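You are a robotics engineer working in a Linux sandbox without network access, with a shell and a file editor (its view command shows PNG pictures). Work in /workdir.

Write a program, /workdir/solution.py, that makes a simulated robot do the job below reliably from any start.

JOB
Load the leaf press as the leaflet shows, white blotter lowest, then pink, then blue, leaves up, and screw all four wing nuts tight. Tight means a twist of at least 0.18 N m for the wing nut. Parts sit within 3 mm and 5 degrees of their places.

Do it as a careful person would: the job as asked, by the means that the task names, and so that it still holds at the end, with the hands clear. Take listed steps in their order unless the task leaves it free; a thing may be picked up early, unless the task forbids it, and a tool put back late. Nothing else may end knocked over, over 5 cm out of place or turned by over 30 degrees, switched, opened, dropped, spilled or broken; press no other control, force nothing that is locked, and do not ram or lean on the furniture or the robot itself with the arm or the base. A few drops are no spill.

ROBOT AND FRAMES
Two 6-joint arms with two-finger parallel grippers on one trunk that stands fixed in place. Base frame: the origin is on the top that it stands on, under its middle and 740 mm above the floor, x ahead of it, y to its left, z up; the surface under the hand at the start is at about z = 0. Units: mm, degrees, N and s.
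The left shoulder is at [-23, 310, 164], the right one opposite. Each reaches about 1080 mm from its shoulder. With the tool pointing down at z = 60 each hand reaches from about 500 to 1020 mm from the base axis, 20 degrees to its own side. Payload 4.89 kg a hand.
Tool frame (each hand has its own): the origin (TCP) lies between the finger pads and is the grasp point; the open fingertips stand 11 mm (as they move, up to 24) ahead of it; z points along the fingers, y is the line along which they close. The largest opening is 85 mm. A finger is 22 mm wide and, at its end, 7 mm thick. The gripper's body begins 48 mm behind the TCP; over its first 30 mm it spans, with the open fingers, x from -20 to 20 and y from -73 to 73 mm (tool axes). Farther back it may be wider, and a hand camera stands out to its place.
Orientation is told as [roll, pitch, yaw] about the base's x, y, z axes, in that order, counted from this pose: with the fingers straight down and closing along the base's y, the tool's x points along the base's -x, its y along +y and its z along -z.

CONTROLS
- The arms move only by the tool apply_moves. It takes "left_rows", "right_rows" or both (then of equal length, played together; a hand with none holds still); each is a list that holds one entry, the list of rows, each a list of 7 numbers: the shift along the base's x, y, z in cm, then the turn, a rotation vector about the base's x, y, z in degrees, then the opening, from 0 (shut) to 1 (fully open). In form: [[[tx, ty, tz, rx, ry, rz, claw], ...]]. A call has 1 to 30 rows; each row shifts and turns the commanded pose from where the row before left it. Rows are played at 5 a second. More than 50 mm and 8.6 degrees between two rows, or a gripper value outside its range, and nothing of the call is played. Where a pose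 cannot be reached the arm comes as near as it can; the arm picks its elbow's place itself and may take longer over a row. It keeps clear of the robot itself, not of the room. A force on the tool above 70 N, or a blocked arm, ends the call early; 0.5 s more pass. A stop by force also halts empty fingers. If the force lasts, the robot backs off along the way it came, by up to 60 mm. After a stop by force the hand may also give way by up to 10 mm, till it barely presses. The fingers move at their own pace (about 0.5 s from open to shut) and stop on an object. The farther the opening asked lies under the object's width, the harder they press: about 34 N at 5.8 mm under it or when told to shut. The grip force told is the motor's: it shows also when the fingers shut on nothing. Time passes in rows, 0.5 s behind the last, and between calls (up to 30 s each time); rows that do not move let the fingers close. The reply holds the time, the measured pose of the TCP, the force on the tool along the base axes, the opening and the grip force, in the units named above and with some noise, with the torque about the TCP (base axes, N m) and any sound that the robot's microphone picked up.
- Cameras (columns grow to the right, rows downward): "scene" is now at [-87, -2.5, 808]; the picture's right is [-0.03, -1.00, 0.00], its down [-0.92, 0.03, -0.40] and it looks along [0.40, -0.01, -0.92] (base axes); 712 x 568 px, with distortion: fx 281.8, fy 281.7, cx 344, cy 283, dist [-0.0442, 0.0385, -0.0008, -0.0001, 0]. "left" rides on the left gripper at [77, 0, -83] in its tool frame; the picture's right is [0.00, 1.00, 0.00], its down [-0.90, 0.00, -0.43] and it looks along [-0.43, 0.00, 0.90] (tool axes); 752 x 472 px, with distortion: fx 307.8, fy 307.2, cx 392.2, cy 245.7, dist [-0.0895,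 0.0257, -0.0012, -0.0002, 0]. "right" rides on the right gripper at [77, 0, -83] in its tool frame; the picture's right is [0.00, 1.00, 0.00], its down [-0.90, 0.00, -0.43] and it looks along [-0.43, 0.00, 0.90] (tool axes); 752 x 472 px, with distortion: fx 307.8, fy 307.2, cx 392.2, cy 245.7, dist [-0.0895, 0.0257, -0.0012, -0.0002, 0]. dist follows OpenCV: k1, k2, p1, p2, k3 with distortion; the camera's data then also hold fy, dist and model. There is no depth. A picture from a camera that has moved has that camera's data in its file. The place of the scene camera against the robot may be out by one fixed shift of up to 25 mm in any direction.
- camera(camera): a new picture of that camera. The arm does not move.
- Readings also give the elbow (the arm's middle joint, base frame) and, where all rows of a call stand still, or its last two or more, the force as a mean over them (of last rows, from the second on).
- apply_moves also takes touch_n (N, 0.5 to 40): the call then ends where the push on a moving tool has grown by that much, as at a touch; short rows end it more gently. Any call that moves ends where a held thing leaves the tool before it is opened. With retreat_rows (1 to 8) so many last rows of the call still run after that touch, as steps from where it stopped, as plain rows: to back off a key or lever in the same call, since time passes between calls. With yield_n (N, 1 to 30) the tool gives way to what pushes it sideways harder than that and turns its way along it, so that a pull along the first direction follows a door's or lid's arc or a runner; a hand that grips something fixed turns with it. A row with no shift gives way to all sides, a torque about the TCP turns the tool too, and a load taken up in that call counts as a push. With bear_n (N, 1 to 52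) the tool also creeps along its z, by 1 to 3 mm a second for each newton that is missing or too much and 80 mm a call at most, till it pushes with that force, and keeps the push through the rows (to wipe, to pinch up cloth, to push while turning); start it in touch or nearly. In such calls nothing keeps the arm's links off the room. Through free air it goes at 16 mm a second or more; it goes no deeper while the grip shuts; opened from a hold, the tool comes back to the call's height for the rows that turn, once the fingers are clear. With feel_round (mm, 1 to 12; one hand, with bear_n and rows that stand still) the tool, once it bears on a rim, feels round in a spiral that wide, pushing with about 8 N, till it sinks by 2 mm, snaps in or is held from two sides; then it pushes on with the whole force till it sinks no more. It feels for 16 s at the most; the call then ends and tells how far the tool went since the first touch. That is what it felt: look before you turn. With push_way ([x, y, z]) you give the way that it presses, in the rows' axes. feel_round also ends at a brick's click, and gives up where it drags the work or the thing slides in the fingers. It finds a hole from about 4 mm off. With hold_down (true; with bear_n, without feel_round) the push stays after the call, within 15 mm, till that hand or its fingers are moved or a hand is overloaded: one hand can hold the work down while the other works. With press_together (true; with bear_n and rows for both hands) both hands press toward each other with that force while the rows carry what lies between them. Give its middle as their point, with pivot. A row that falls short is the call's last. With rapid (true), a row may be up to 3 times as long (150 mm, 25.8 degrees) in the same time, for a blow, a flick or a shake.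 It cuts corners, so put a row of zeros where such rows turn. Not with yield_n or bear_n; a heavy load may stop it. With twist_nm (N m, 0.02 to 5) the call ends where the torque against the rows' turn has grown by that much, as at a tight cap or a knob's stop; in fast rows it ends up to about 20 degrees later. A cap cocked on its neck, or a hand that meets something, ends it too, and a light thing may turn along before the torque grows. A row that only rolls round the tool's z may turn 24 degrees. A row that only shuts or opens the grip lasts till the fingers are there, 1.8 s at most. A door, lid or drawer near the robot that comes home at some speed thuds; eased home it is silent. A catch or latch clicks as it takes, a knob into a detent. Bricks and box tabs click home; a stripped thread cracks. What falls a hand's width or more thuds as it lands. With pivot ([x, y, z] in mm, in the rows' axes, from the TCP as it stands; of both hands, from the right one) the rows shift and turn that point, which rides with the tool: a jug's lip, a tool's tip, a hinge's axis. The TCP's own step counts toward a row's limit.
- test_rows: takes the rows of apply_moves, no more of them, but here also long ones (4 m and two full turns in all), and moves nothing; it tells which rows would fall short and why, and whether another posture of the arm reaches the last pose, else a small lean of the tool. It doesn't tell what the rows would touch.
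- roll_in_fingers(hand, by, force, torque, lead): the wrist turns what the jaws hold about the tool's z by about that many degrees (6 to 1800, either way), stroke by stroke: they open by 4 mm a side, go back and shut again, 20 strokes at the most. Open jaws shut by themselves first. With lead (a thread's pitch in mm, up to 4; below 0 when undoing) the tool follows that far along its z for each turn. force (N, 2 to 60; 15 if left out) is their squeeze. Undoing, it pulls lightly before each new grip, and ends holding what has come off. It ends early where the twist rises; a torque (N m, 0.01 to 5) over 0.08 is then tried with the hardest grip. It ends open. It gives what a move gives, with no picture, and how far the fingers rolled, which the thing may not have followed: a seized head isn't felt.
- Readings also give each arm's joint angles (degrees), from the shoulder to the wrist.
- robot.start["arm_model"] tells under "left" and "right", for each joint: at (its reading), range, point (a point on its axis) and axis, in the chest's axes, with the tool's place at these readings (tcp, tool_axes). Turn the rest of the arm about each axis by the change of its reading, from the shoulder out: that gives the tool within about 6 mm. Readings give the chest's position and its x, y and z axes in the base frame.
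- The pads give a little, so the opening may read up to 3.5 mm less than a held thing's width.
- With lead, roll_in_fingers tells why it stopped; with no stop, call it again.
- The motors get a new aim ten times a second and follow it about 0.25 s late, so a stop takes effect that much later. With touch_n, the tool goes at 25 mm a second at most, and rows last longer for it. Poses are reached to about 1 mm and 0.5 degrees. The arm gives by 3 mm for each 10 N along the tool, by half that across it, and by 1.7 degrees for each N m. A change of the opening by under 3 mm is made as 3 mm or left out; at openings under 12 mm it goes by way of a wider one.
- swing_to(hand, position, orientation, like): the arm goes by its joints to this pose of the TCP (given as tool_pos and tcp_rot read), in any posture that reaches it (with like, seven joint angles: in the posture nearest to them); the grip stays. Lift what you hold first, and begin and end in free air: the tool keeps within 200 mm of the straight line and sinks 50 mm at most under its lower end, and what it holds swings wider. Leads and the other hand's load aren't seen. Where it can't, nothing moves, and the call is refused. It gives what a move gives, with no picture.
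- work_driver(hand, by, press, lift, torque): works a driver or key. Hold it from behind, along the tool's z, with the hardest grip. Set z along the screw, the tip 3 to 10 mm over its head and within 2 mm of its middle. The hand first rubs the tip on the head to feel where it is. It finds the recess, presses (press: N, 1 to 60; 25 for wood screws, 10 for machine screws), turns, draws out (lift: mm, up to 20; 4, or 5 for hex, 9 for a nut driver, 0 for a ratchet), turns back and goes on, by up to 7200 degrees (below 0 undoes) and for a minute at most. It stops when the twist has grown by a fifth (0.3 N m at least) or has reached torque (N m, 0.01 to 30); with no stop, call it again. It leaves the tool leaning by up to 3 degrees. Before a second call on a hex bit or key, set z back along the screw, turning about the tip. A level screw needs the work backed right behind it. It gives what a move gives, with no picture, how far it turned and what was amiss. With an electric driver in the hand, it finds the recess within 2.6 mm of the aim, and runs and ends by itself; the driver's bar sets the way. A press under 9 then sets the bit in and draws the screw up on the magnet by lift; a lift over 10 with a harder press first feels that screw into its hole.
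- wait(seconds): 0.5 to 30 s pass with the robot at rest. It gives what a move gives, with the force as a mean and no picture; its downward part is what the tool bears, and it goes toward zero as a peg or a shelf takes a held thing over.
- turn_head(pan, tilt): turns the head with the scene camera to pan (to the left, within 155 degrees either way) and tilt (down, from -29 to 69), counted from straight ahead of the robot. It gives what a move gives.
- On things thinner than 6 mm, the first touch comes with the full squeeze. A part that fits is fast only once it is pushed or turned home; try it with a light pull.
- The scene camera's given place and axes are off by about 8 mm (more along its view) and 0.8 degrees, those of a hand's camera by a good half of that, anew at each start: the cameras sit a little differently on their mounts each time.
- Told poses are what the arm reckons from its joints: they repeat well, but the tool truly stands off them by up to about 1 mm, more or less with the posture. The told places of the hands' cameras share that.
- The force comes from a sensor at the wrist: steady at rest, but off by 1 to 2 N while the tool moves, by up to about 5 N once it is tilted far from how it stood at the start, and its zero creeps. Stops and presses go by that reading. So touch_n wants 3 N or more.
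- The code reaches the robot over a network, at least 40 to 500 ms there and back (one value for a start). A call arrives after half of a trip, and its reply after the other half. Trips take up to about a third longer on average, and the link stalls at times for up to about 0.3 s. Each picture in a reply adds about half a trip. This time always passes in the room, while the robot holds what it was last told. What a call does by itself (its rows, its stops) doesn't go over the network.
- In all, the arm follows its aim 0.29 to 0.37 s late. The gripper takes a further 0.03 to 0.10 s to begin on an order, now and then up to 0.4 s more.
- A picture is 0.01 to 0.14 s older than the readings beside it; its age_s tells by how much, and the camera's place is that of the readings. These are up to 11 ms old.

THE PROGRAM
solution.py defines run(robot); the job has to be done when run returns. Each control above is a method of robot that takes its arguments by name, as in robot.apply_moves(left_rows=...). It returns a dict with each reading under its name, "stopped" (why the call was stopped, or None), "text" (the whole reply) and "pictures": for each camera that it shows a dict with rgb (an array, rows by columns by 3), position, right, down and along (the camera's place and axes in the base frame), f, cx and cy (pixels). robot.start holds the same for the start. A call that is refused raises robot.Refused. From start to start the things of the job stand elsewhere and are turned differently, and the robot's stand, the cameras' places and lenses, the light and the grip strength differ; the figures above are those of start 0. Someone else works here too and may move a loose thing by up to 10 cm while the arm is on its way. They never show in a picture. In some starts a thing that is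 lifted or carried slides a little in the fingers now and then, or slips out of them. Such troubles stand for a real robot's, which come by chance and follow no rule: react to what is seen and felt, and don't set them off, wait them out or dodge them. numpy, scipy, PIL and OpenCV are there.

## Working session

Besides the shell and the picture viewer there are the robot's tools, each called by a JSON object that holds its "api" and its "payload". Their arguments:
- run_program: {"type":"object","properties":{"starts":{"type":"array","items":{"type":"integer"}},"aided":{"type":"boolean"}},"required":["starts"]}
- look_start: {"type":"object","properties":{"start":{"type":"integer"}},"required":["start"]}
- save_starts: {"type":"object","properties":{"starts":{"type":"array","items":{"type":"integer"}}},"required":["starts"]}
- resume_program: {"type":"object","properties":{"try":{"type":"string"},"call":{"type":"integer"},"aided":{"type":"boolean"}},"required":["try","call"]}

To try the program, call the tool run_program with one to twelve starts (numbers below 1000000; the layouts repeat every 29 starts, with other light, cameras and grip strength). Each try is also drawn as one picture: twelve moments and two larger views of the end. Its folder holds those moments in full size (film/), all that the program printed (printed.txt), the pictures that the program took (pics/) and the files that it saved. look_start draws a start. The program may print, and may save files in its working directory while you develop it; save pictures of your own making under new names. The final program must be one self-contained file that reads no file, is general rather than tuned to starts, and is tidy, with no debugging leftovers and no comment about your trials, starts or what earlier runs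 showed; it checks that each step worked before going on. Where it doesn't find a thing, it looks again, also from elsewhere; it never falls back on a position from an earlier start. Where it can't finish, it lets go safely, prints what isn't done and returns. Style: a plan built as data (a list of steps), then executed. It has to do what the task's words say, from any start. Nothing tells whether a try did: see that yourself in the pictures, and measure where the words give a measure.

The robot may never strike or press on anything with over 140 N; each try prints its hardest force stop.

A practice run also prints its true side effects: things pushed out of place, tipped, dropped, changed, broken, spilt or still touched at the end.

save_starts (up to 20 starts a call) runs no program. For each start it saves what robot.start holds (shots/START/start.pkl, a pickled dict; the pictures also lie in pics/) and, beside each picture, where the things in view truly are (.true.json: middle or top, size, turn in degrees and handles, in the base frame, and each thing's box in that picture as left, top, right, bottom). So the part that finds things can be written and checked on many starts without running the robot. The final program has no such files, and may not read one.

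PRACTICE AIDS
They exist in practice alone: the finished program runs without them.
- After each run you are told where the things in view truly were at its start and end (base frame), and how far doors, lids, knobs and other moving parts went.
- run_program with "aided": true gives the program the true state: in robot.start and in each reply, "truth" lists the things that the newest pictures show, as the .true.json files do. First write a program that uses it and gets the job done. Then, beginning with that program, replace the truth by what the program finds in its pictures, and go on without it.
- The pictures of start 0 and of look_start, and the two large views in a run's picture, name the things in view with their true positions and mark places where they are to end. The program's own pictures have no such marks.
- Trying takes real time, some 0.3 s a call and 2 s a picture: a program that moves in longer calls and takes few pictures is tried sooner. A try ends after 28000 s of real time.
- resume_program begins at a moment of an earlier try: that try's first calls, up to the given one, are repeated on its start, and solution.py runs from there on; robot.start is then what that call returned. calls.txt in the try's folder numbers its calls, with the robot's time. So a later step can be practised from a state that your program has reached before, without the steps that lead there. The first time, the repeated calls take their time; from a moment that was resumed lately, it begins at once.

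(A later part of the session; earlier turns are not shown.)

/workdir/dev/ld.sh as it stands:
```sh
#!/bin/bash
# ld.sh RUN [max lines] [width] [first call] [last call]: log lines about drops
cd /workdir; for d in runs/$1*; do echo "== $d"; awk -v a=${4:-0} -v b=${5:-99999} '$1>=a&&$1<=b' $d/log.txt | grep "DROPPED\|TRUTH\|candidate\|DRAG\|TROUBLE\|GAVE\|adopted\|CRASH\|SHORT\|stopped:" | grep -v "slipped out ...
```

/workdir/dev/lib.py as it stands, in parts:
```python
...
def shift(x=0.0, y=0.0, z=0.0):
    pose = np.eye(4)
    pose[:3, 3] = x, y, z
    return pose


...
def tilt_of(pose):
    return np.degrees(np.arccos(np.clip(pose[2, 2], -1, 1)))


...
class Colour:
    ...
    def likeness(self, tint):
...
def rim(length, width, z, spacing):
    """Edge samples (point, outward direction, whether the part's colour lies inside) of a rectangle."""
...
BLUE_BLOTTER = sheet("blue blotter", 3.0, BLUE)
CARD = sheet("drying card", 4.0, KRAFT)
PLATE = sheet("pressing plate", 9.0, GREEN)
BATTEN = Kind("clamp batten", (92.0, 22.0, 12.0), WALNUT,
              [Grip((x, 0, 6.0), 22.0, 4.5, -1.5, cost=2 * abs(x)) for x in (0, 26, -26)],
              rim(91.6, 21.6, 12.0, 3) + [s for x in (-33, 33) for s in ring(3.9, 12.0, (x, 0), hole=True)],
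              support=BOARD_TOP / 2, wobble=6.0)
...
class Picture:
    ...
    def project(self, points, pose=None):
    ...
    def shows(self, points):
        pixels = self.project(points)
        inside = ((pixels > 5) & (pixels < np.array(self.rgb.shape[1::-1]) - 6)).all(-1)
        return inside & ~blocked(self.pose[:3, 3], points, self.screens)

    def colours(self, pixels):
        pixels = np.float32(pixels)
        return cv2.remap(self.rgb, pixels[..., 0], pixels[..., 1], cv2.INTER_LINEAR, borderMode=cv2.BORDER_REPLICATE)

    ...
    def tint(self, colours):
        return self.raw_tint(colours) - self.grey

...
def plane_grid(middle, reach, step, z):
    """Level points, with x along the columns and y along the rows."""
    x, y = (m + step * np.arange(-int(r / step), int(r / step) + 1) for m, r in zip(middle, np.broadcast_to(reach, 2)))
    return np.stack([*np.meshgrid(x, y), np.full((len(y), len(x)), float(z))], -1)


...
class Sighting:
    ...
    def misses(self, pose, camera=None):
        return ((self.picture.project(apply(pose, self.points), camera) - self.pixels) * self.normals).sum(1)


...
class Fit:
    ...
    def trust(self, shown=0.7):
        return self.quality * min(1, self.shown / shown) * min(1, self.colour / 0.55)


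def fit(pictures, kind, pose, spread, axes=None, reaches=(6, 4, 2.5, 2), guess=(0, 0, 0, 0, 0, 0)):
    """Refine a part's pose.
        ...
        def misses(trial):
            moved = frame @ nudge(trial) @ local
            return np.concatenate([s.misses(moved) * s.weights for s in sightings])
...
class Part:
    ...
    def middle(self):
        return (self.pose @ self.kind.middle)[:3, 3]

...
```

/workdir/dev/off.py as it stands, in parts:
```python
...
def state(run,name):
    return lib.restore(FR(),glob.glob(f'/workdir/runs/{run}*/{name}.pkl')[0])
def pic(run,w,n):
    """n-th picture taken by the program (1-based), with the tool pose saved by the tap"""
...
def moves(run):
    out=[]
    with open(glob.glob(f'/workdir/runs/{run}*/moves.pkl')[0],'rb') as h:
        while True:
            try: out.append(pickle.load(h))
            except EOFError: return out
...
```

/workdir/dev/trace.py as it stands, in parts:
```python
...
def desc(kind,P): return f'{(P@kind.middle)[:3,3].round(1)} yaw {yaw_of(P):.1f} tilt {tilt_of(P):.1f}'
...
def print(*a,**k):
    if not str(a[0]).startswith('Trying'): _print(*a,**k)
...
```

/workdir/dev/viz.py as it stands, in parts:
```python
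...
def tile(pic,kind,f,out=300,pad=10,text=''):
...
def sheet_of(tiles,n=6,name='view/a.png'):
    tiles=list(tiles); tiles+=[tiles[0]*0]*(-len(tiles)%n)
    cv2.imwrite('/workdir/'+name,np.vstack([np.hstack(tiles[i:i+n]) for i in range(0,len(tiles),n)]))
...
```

```bash
cd /workdir
cat > /tmp/t.py <<'E'
from off import *
w=state('044_start6','f9')
def plan(run,w,n,mid,reach,z,step=.5):
    P=pic(run,w,n); g=plane_grid(mid,reach,step,z); im=P.colours(P.project(g))[...,::-1]*(0.4+0.6*P.shows(g))[...,None]
    return np.uint8(255*(im/255)**.7)
a=plan('044_start6',w,25,(340,480),125,14); b=plan('044_start6',w,66,(400,520),125,14)
w=state('044_start7','f6'); c=plan('044_start7',w,77,(420,-130),125,14)
cv2.imwrite('/workdir/view/a.png',np.hstack([a,b,c]))
E
dev/py /tmp/t.py
```

```text
(no output)
```

View /workdir/view/a.png

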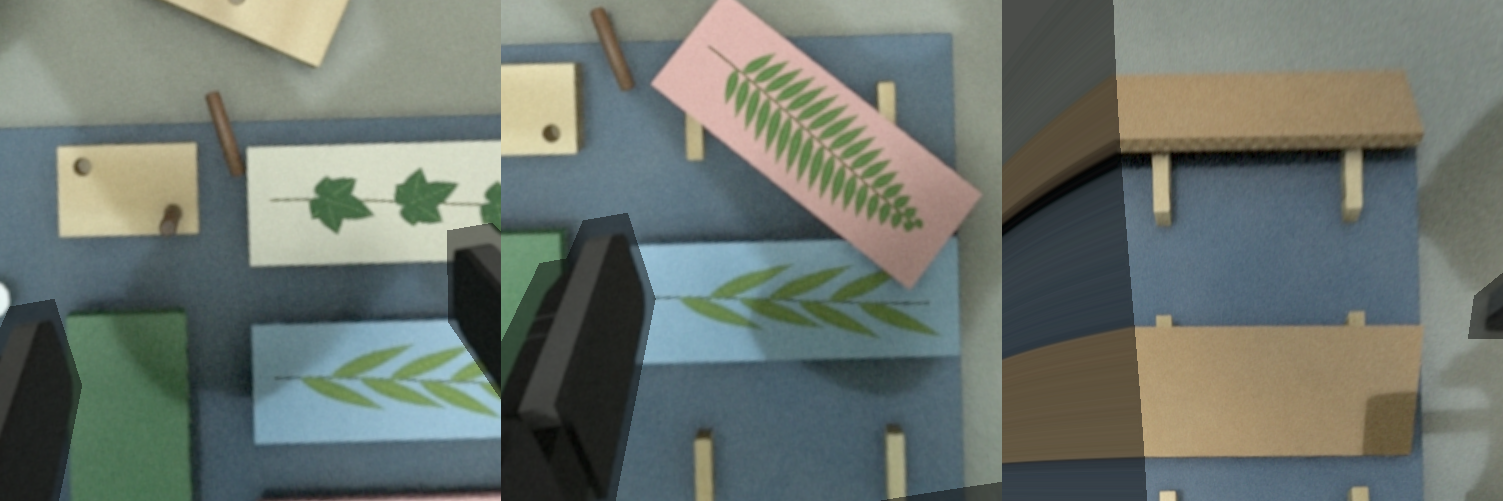

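```bash
cd /workdir && cat > /tmp/t.py <<'E'
from off import *
def spot_askew(pictures, kind, middle, known=()):
    """Rough poses of a flat part that may lean on anything, from its colour in several pictures."""
    samples = np.array(rim(*kind.size[:2], kind.size[2] / 2, 12))
    points = np.concatenate([samples[:, :3] + out * samples[:, 3:6] for out in (-4, 4 + kind.size[2] / 2)])
    weights = np.repeat((1, -0.7), len(samples)) / len(samples)
    maps = [np.float32(kind.colour.likeness(picture.tint(picture.rgb))) for picture in pictures]
    chance, reach = np.random.default_rng(0), np.array([110, 110, 35, 90, 35, 90])
    found = []
    for _ in range(4):
        states = chance.uniform(-1, 1, (3000, 6)) * reach + (*middle[:2], 35, 0, 0, 0)
        for spread in np.geomspace(0.25, 0.01, 14):
            axes = Rotation.from_euler("xyz", states[:, 3:], degrees=True).as_matrix()
            places = points @ axes.transpose(0, 2, 1) + states[:, None, :3]
            scores = -0.02 * np.maximum(-places[:, :len(samples), 2].min(1), 0)
            for picture, like in zip(pictures, maps):
                pixels = np.float32(picture.project(places))
                scores += cv2.remap(cv2.GaussianBlur(like, (0, 0), 0.5 + 20 * spread), pixels[..., 0], pixels[..., 1], cv2.INTER_LINEAR) @ weights / len(pictures)
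            best = states[np.argsort(-scores)[:30]]
            states = np.concatenate([best, np.repeat(best, 15, 0) + chance.normal(0, spread, (450, 6)) * (60, 60, 60, 90, 50, 50)])
        pose = shift(*best[0, :3])
        pose[:3, :3] = Rotation.from_euler("xyz", best[0, 3:], degrees=True).as_matrix()
        found.append((scores.max(), pose))
    return found
cases=[('044_start6','s9',BLUE_BLOTTER,(302,251),[86,87],'352 288 55 y94 t34'),('044_start6','s9',BLUE_BLOTTER,(302,251),[88,89,90],''),('044_start6','s9',PLATE,(369,274),[113,114],'370 272 47 y114 t16'),
('044_start6','s9',BATTEN,(454,350),[175,176],'422 407 16 y36 t83'),('044_start7','s6',CARD,(343,228),[57,58],'329 245 46 y50 t75'),('044_start7','s6',CARD,(343,228),[57,58,59],''),('044_start7','s6',CARD,(343,228),[57,58,59,60,61],''),
('044_start7','s6',BATTEN,(309,192),[245,246],'moved')]
T=[]
for run,s,k,m,ns,tr in cases:
    w=state(run,s); P=[pic(run,w,n) for n in ns]; t=time.time(); F=spot_askew(P,k,np.array(m)); print(k.name,ns,tr,round(time.time()-t,1))
    R=[]
    for sc,pose in F:
        kk=replace(k,edges=[]) if tilt_of(pose)>35 else k
        r=fit(P,kk,pose,(5,5,5,8,8,5),reaches=(8,5,3,2,2)); R.append(r); print('   %.2f'%sc,desc(k,pose),'->',desc(k,r.pose),'%.2f'%r.trust(),[round(float((np.abs(s.misses(r.pose))<.9).sum()/max(s.sought,1)),2) for s in r.sightings])
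    r=R[np.argmax([f[0] for f in F])]; T+=[tile(p,k,r,250) for p in P[:3]]
sheet_of(T,7)
E
dev/py /tmp/t.py
```

```text
blue blotter [86, 87] 352 288 55 y94 t34 1.0
   0.87 [352.5 290.6  50.3] yaw 94.0 tilt 31.9 -> [351.1 288.4  57.7] yaw 93.5 tilt 31.9 0.89 [0.89, 0.89]
   0.86 [355.4 289.8  45.6] yaw -85.3 tilt 33.2 -> [351.2 288.3  57.4] yaw -86.4 tilt 31.8 0.88 [0.89, 0.88]
   0.76 [357.7 284.9  30.5] yaw 96.6 tilt 23.5 -> [354.4 286.   45.1] yaw 93.6 tilt 28.4 0.83 [0.83, 0.83]
   0.87 [351.2 288.5  54.4] yaw 93.9 tilt 33.0 -> [351.  288.4  57.9] yaw 93.5 tilt 31.9 0.88 [0.88, 0.9]
blue blotter [88, 89, 90]  1.6
   0.69 [352.8 289.2  55. ] yaw 95.0 tilt 37.1 -> [353.9 289.   56. ] yaw 93.8 tilt 35.9 0.74 [0.92, 0.9, 0.81]
   0.69 [352.1 289.2  53.7] yaw 94.6 tilt 35.8 -> [353.9 289.   56. ] yaw 93.8 tilt 35.9 0.75 [0.92, 0.9, 0.82]
   0.69 [352.1 289.1  53.9] yaw -85.2 tilt 36.2 -> [353.9 289.   56. ] yaw -86.2 tilt 35.9 0.74 [0.92, 0.9, 0.81]
   0.69 [353.3 289.   55.8] yaw 95.2 tilt 38.2 -> [353.9 289.   56. ] yaw 93.8 tilt 35.9 0.74 [0.92, 0.9, 0.81]
pressing plate [113, 114] 370 272 47 y114 t16 1.1
   0.99 [370.6 274.9  38.6] yaw -66.3 tilt 18.3 -> [369.9 271.9  46.8] yaw -66.3 tilt 14.5 0.69 [0.7, 0.69]
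   0.99 [370.7 275.1  39.5] yaw -66.6 tilt 17.7 -> [369.9 271.9  46.9] yaw -66.3 tilt 14.5 0.69 [0.7, 0.69]
   0.99 [370.4 274.6  39.4] yaw -66.4 tilt 18.5 -> [369.9 271.9  46.8] yaw -66.3 tilt 14.5 0.69 [0.7, 0.69]
   0.99 [371.3 273.7  40.8] yaw -66.2 tilt 19.3 -> [369.9 271.9  46.9] yaw -66.3 tilt 14.5 0.70 [0.7, 0.7]
clamp batten [175, 176] 422 407 16 y36 t83 1.1
   0.46 [421.  408.3   8.6] yaw 36.4 tilt 44.6 -> [421.  408.2  12.2] yaw 36.2 tilt 69.2 0.00 [0.83, 0.0]
   0.46 [422.  405.4  22.3] yaw 33.8 tilt 49.1 -> [421.6 405.6  21.6] yaw 34.0 tilt 71.9 0.00 [0.76, 0.0]
   0.46 [422.8 406.5  20.5] yaw 35.1 tilt 48.6 -> [421.5 405.4  21.7] yaw 34.9 tilt 73.4 0.00 [0.91, 0.0]
   0.46 [423.2 407.4  16.4] yaw 38.7 tilt 107.5 -> [421.6 407.   15.6] yaw 38.2 tilt 83.2 0.00 [0.88, 0.0]
drying card [57, 58] 329 245 46 y50 t75 1.1
   0.67 [329.5 243.6  53.3] yaw 49.1 tilt 107.4 -> [330.2 245.4  47.5] yaw 49.7 tilt 105.2 0.85 [0.85, 0.86]
   0.65 [331.6 246.1  50.3] yaw 49.3 tilt 72.9 -> [330.2 245.5  47.6] yaw 49.7 tilt 74.8 0.84 [0.84, 0.86]
   0.67 [329.5 243.7  51.9] yaw 49.1 tilt 72.9 -> [330.1 245.4  47.4] yaw 49.7 tilt 74.8 0.85 [0.86, 0.85]
   0.67 [329.4 243.4  53.2] yaw 49.4 tilt 73.0 -> [330.2 245.4  47.4] yaw 49.7 tilt 74.8 0.86 [0.86, 0.86]
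drying card [57, 58, 59]  1.5
   0.66 [329.2 243.   51.6] yaw 49.1 tilt 106.8 -> [330.2 245.1  46.3] yaw 49.6 tilt 105.4 0.85 [0.89, 0.85, 0.93]
   0.66 [329.2 243.6  52.8] yaw 49.2 tilt 73.3 -> [330.2 245.1  46.3] yaw 49.6 tilt 74.6 0.85 [0.89, 0.85, 0.93]
   0.66 [330.4 244.8  50.2] yaw 49.4 tilt 73.1 -> [330.2 245.1  46.3] yaw 49.6 tilt 74.6 0.86 [0.89, 0.86, 0.93]
   0.66 [330.1 244.1  51.1] yaw 49.2 tilt 73.7 -> [330.2 245.1  46.3] yaw 49.6 tilt 74.6 0.85 [0.89, 0.85, 0.93]
drying card [57, 58, 59, 60, 61]  2.0
   0.64 [331.5 246.3  46.2] yaw 49.0 tilt 106.9 -> [330.1 244.9  45.4] yaw 49.6 tilt 105.5 0.23 [0.89, 0.4, 0.91, 0.97, 0.91]
   0.64 [330.8 245.8  47.1] yaw 49.3 tilt 73.1 -> [330.1 244.9  45.4] yaw 49.6 tilt 74.5 0.23 [0.89, 0.4, 0.91, 0.97, 0.91]
   0.64 [331.4 246.2  46.8] yaw 49.1 tilt 73.4 -> [330.1 244.9  45.4] yaw 49.6 tilt 74.5 0.24 [0.89, 0.4, 0.91, 0.97, 0.91]
   0.64 [331.5 245.9  47. ] yaw 49.1 tilt 107.2 -> [330.1 244.9  45.4] yaw 49.6 tilt 105.5 0.23 [0.89, 0.4, 0.91, 0.97, 0.91]
clamp batten [245, 246] moved 0.8
   0.90 [378.3 266.7  40.2] yaw -40.0 tilt 52.7 -> [377.8 267.6  39.5] yaw -41.5 tilt 53.9 0.32 [0.35, 0.79]
   0.90 [377.1 265.1  44.4] yaw -43.4 tilt 4.7 -> [376.1 266.   46.5] yaw -43.4 tilt 2.8 0.39 [0.39, 0.92]
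   0.90 [376.9 264.1  46. ] yaw -39.1 tilt 49.9 -> [377.3 267.   43.4] yaw -42.4 tilt 32.1 0.15 [0.15, 0.9]
   0.90 [377.1 264.9  44.2] yaw -41.9 tilt 9.6 -> [376.5 266.5  46.5] yaw -43.6 tilt 12.9 0.65 [0.65, 0.69]
```

View /workdir/view/a.png

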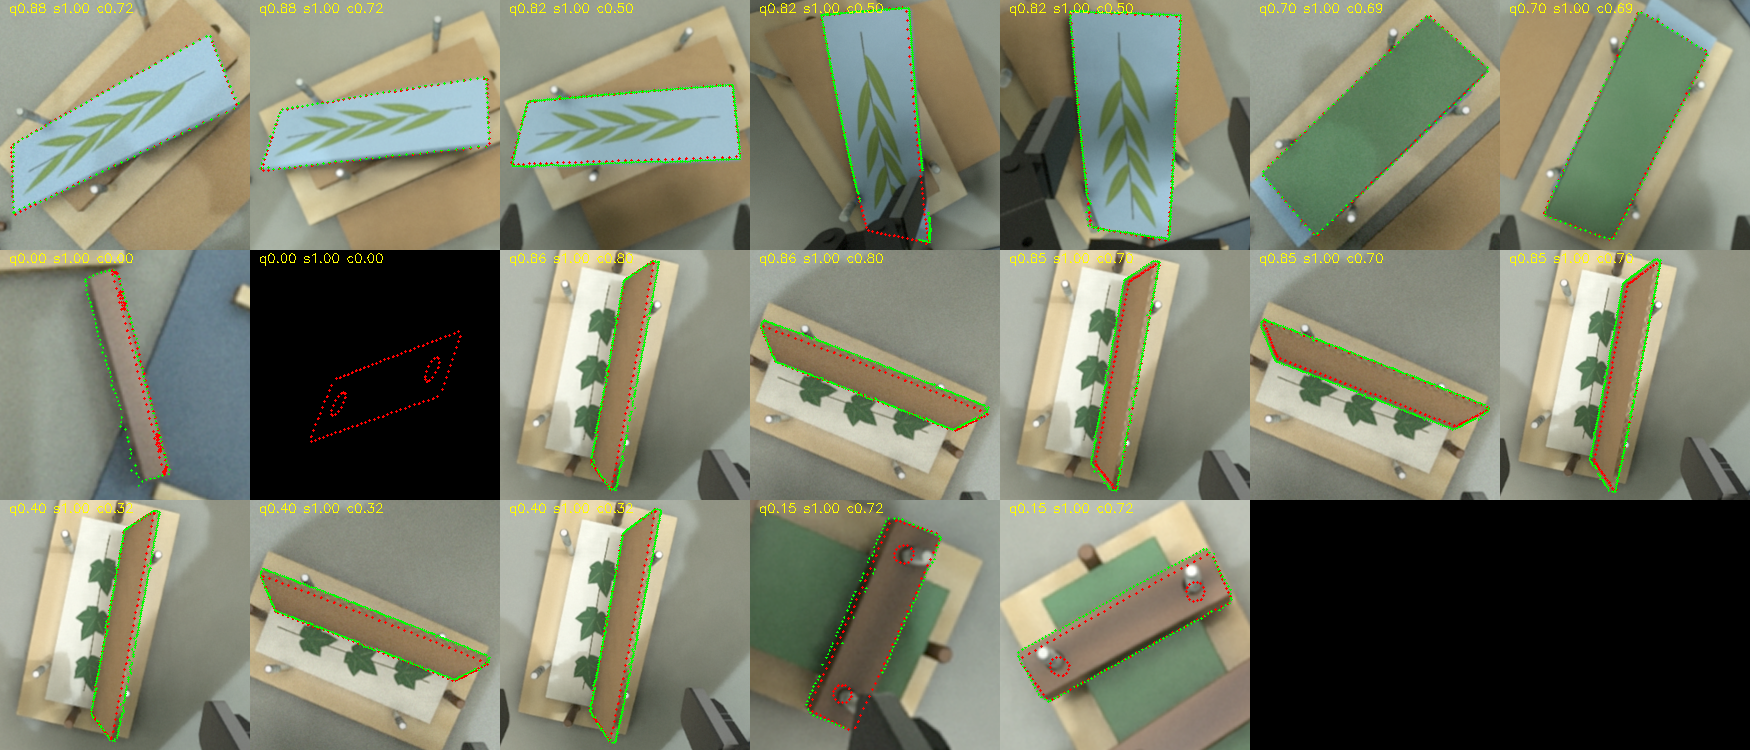

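```bash
cd /workdir && cat > /tmp/t.py <<'E'
from off import *
def show(run,a,b):
    for n,k,poses,out in moves(run):
        if a<=n<=b:
            h='right' if 'right_rows' in k else 'left'; R=np.array(k[h+'_rows'][0])
            print(n,h[0],len(R),(R[:,:3].sum(0)*10).round(1),'op %.0f'%(R[-1,6]*85),{x:k[x] for x in k if 'rows' not in x},out[h+'_tool_pos'],out[h+'_tcp_rot'],out[h+'_wrist_force'],out[h+'_grip_width'],out[h+'_grip_force'],(out['stopped'] or '')[:30])
show('044_start6',437,441); show('044_start6',450,452); print(); show('044_start7',1356,1359); print(); show('044_start7',1569,1574); show('044_start7',1586,1589);print(); show('044_start7',1628,1634); print(); show('044_start6',1965,1968)
E
dev/py /tmp/t.py; grep " move \|gripped" runs/044_start7/log.txt | awk '$1>1560&&$1<1640' | cut -c1-100;  awk '$1>=452&&$1<514' runs/044_start6/log.txt | cut -c1-110 | grep -v refit | head -20
```

```text
437 l 30 [ 420.7 -555.  -250.3] op 0 {} [292.6, 241.8, 49.8] [0.3, -0.1, 114.0] [0.1, 0.2, 0.9] 0.0 21.7 
438 l 15 [  0.    0.  -26.9] op 0 {'touch_n': 3.5} [292.8, 241.6, 28.2] [0.3, -0.1, 114.0] [-0.1, -0.2, 1.2] 0.0 21.7 stopped in row 13 (left hand):
439 l 8 [-27.7 -11.5   0. ] op 0 {'bear_n': 6.0} [266.6, 230.6, 28.0] [0.1, 0.0, 114.1] [3.0, 0.7, 5.3] 0.0 17.0 
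440 l 4 [ 0.  0. 20.] op 0 {} [265.3, 230.2, 46.8] [0.1, 0.0, 114.1] [0.0, 0.0, -0.3] 0.0 21.6 
441 l 3 [ 0.   0.  59.4] op 0 {} [265.3, 230.7, 105.7] [0.1, 0.1, 114.1] [-0.6, -0.2, -1.3] 0.0 21.7 
450 l 8 [-32.  -78.9 -51.6] op 69 {} [280.6, 234.3, 46.9] [0.2, 0.2, 113.2] [0.2, 0.2, 0.1] 69.1 0.0 
452 l 8 [  0.    0.  -24.8] op 69 {'touch_n': 5} [280.8, 234.1, 41.8] [-0.2, 0.3, 113.2] [0.1, -0.1, -0.3] 69.1 0.1 stopped in row 4 (left hand): 

1356 r 15 [  0.    0.  -27.5] op 0 {'touch_n': 3.5} [274.7, 290.5, 32.7] [-0.3, 0.0, 47.9] [0.9, -0.1, 1.0] 0.0 31.0 stopped in row 13 (right hand)
1357 r 8 [-30.   0.   0.] op 0 {'bear_n': 6.0} [245.2, 291.6, 32.8] [-0.3, -0.2, 47.9] [3.4, 0.4, 5.4] 0.0 30.8 
1358 r 4 [ 0.  0. 20.] op 0 {} [244.3, 291.1, 49.9] [-0.3, 0.0, 47.9] [0.3, -0.3, 0.8] 0.0 30.7 
1359 r 2 [0.9 0.5 2.9] op 0 {} [245.2, 291.4, 52.7] [-0.3, 0.0, 47.9] [-0.2, -0.5, 0.7] 0.0 31.2 

1570 l 2 [ 0. -1.  0.] op 29 {} [348.9, 422.3, 53.4] [-0.1, -0.3, 90.0] [-0.9, 0.7, 1.1] 28.9 0.2 
1571 l 7 [  0.    0.  -20.5] op 29 {'touch_n': 5} [348.6, 422.0, 33.4] [-0.1, -0.3, 90.0] [-0.8, 0.5, 1.3] 28.9 0.0 
1572 l 5 [ 0.   0.  -4.2] op 29 {'touch_n': 20} [348.7, 422.1, 29.9] [-0.1, -0.3, 90.0] [-0.3, -0.1, 3.3] 28.9 0.3 
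1573 l 2 [0. 0. 0.] op 13 {} [348.6, 421.9, 30.5] [-0.2, 0.1, 90.1] [-2.0, 0.4, 5.0] 16.4 19.4 
1574 l 4 [ 0.  0. 16.] op 13 {} [348.3, 421.7, 44.1] [-0.3, 0.1, 90.1] [-0.5, 0.4, 0.8] 13.7 0.2 stopped in row 4 (left hand): 
1586 l 2 [ 0. -1.  0.] op 29 {} [351.5, 422.4, 53.9] [-0.1, -0.2, 89.9] [-1.1, 0.8, 1.4] 29.2 0.0 
1587 l 7 [  0.   0. -21.] op 29 {'touch_n': 5} [351.8, 422.6, 33.1] [-0.2, -0.2, 89.9] [-0.6, 0.7, 1.2] 29.2 0.1 
1588 l 4 [ 0.   0.  -3.9] op 29 {'touch_n': 20} [351.7, 422.5, 29.8] [-0.1, -0.2, 89.9] [-0.5, 0.2, 4.4] 29.2 0.2 
1589 l 2 [0. 0. 0.] op 13 {} [352.3, 422.8, 32.1] [0.0, -0.3, 89.9] [0.1, 0.6, 2.8] 12.7 0.0 stopped in row 2 (left hand): 

1629 r 30 [ 135.7 -807.6  203. ] op 29 {} [481.3, -387.1, 256.2] [0.1, 0.1, -123.0] [-0.5, -1.2, -0.1] 29.2 0.1 
1630 r 18 [-358.2 -450.8   42.8] op 29 {} [122.2, -837.5, 298.4] [0.3, -0.2, -159.9] [-0.4, -0.7, -0.2] 29.2 0.1 
1633 l 21 [ 529.9 -317.8 -192.6] op 29 {} [401.6, 479.5, 107.9] [0.0, 17.9, 89.9] [-0.7, 1.0, 1.5] 28.9 0.1 

1965 l 2 [-1.  0.  0.] op 29 {} [301.6, 443.5, 59.2] [0.0, 10.1, 89.9] [0.2, 0.0, 0.9] 29.2 0.0 
1966 l 4 [  0.    0.  -10.8] op 29 {'touch_n': 5} [301.7, 443.7, 48.8] [0.0, 10.1, 89.9] [0.2, 0.3, 1.5] 28.8 0.0 
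1967 l 5 [ 0.   0.  -4.1] op 29 {'touch_n': 20} [301.6, 443.7, 44.4] [0.0, 10.1, 89.9] [0.3, 0.0, 1.3] 28.8 0.0 
1968 l 2 [0. 0. 0.] op 13 {} [302.0, 444.2, 45.4] [-0.1, 10.0, 89.9] [0.3, -0.5, 3.6] 13.3 0.1 
1562 p261 move [348.6 422.6 7.] yaw -0.0 tilt 0.1 left 0 True 0 
1573 p263 gripped 16.4 19.4 [-2. 0.4 5.] [-0.1 -0.4 -0.4] True
1578 p264 move [351.3 422.7 7.] yaw -0.0 tilt 0.0 left 0 True 0 
1589 p266 gripped 12.7 0.0 [0.1 0.6 2.8] [0.8 0.2 1.2] True
1591 p266 move [351.5 422.6 7.1] yaw -0.1 tilt 0.7 left 0 True 0 
1603 p268 gripped 16.0 7.9 [-0.8 -0.1 3.6] [-0.6 0.9 0.2] True
1605 p268 move [346.5 422.3 6.9] yaw 0.1 tilt 0.8 right 0 True 0 
1618 p270 gripped 13.3 0.0 [0.2 -0.7 1.] [1.1 0.5 0.8] True
1620 p270 move [345. 421.9 6.8] yaw -0.1 tilt 0.9 right 0 True 0 
1627 p272 move [342.1 422. 6.9] yaw -0.0 tilt 0.9 left 18 True 0 
452 p97 touch [0.2 -0.2 19.7] [0.1 -0.1 -0.3]
452 p97 TROUBLE the fingers met something beside the drying card
453 p97 move [280.6 233.9 2.3] yaw 113.2 tilt 0.2 left 0 True 0 
457 p98 seen 1 [280.8 233.8 2.2] yaw 113.2 tilt 0.1 q 1.00 s 0.79 c 0.69
460 p99 seen 2 [280.8 234.1 2.5] yaw 113.2 tilt 0.2 q 0.98 s 1.00 c 0.70
462 p99 touch [0.2 -0.1 2.5] [-1. -0.2 2.6]
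462 p99 TROUBLE the fingers met something beside the drying card
463 p99 move [280.8 234.1 2.5] yaw 113.2 tilt 0.2 right 0 True 0 
470 p100 seen 1 [281.6 235. 2.2] yaw 113.4 tilt 0.7 q 1.00 s 0.85 c 0.98
473 p101 seen 2 [281.3 234.8 2.9] yaw 113.2 tilt 0.2 q 1.00 s 1.00 c 0.75
475 p101 touch [0.4 0.7 3.3] [-0.2 0.8 1.4]
475 p101 TROUBLE the fingers met something beside the drying card
476 p101 move [281.3 234.8 2.9] yaw 113.2 tilt 0.2 right 0 True 0 
480 p102 seen 1 [281.4 234.1 2.2] yaw 113.3 tilt 0.3 q 1.00 s 0.80 c 0.82
483 p103 seen 2 [281.5 234.7 3.] yaw 113.2 tilt 0.5 q 0.99 s 1.00 c 0.76
485 p103 touch [0.7 0.7 2.8] [-0.4 0.5 1.1]
485 p103 TROUBLE the fingers met something beside the drying card
486 p103 move [281.5 234.7 3.] yaw 113.2 tilt 0.5 right -18 True 0 
490 p104 seen 1 [281.2 235.5 2.4] yaw 113.2 tilt 0.7 q 1.00 s 0.64 c 0.92
493 p105 seen 2 [281.4 234.7 2.8] yaw 113.2 tilt 0.2 q 1.00 s 1.00 c 0.63
```

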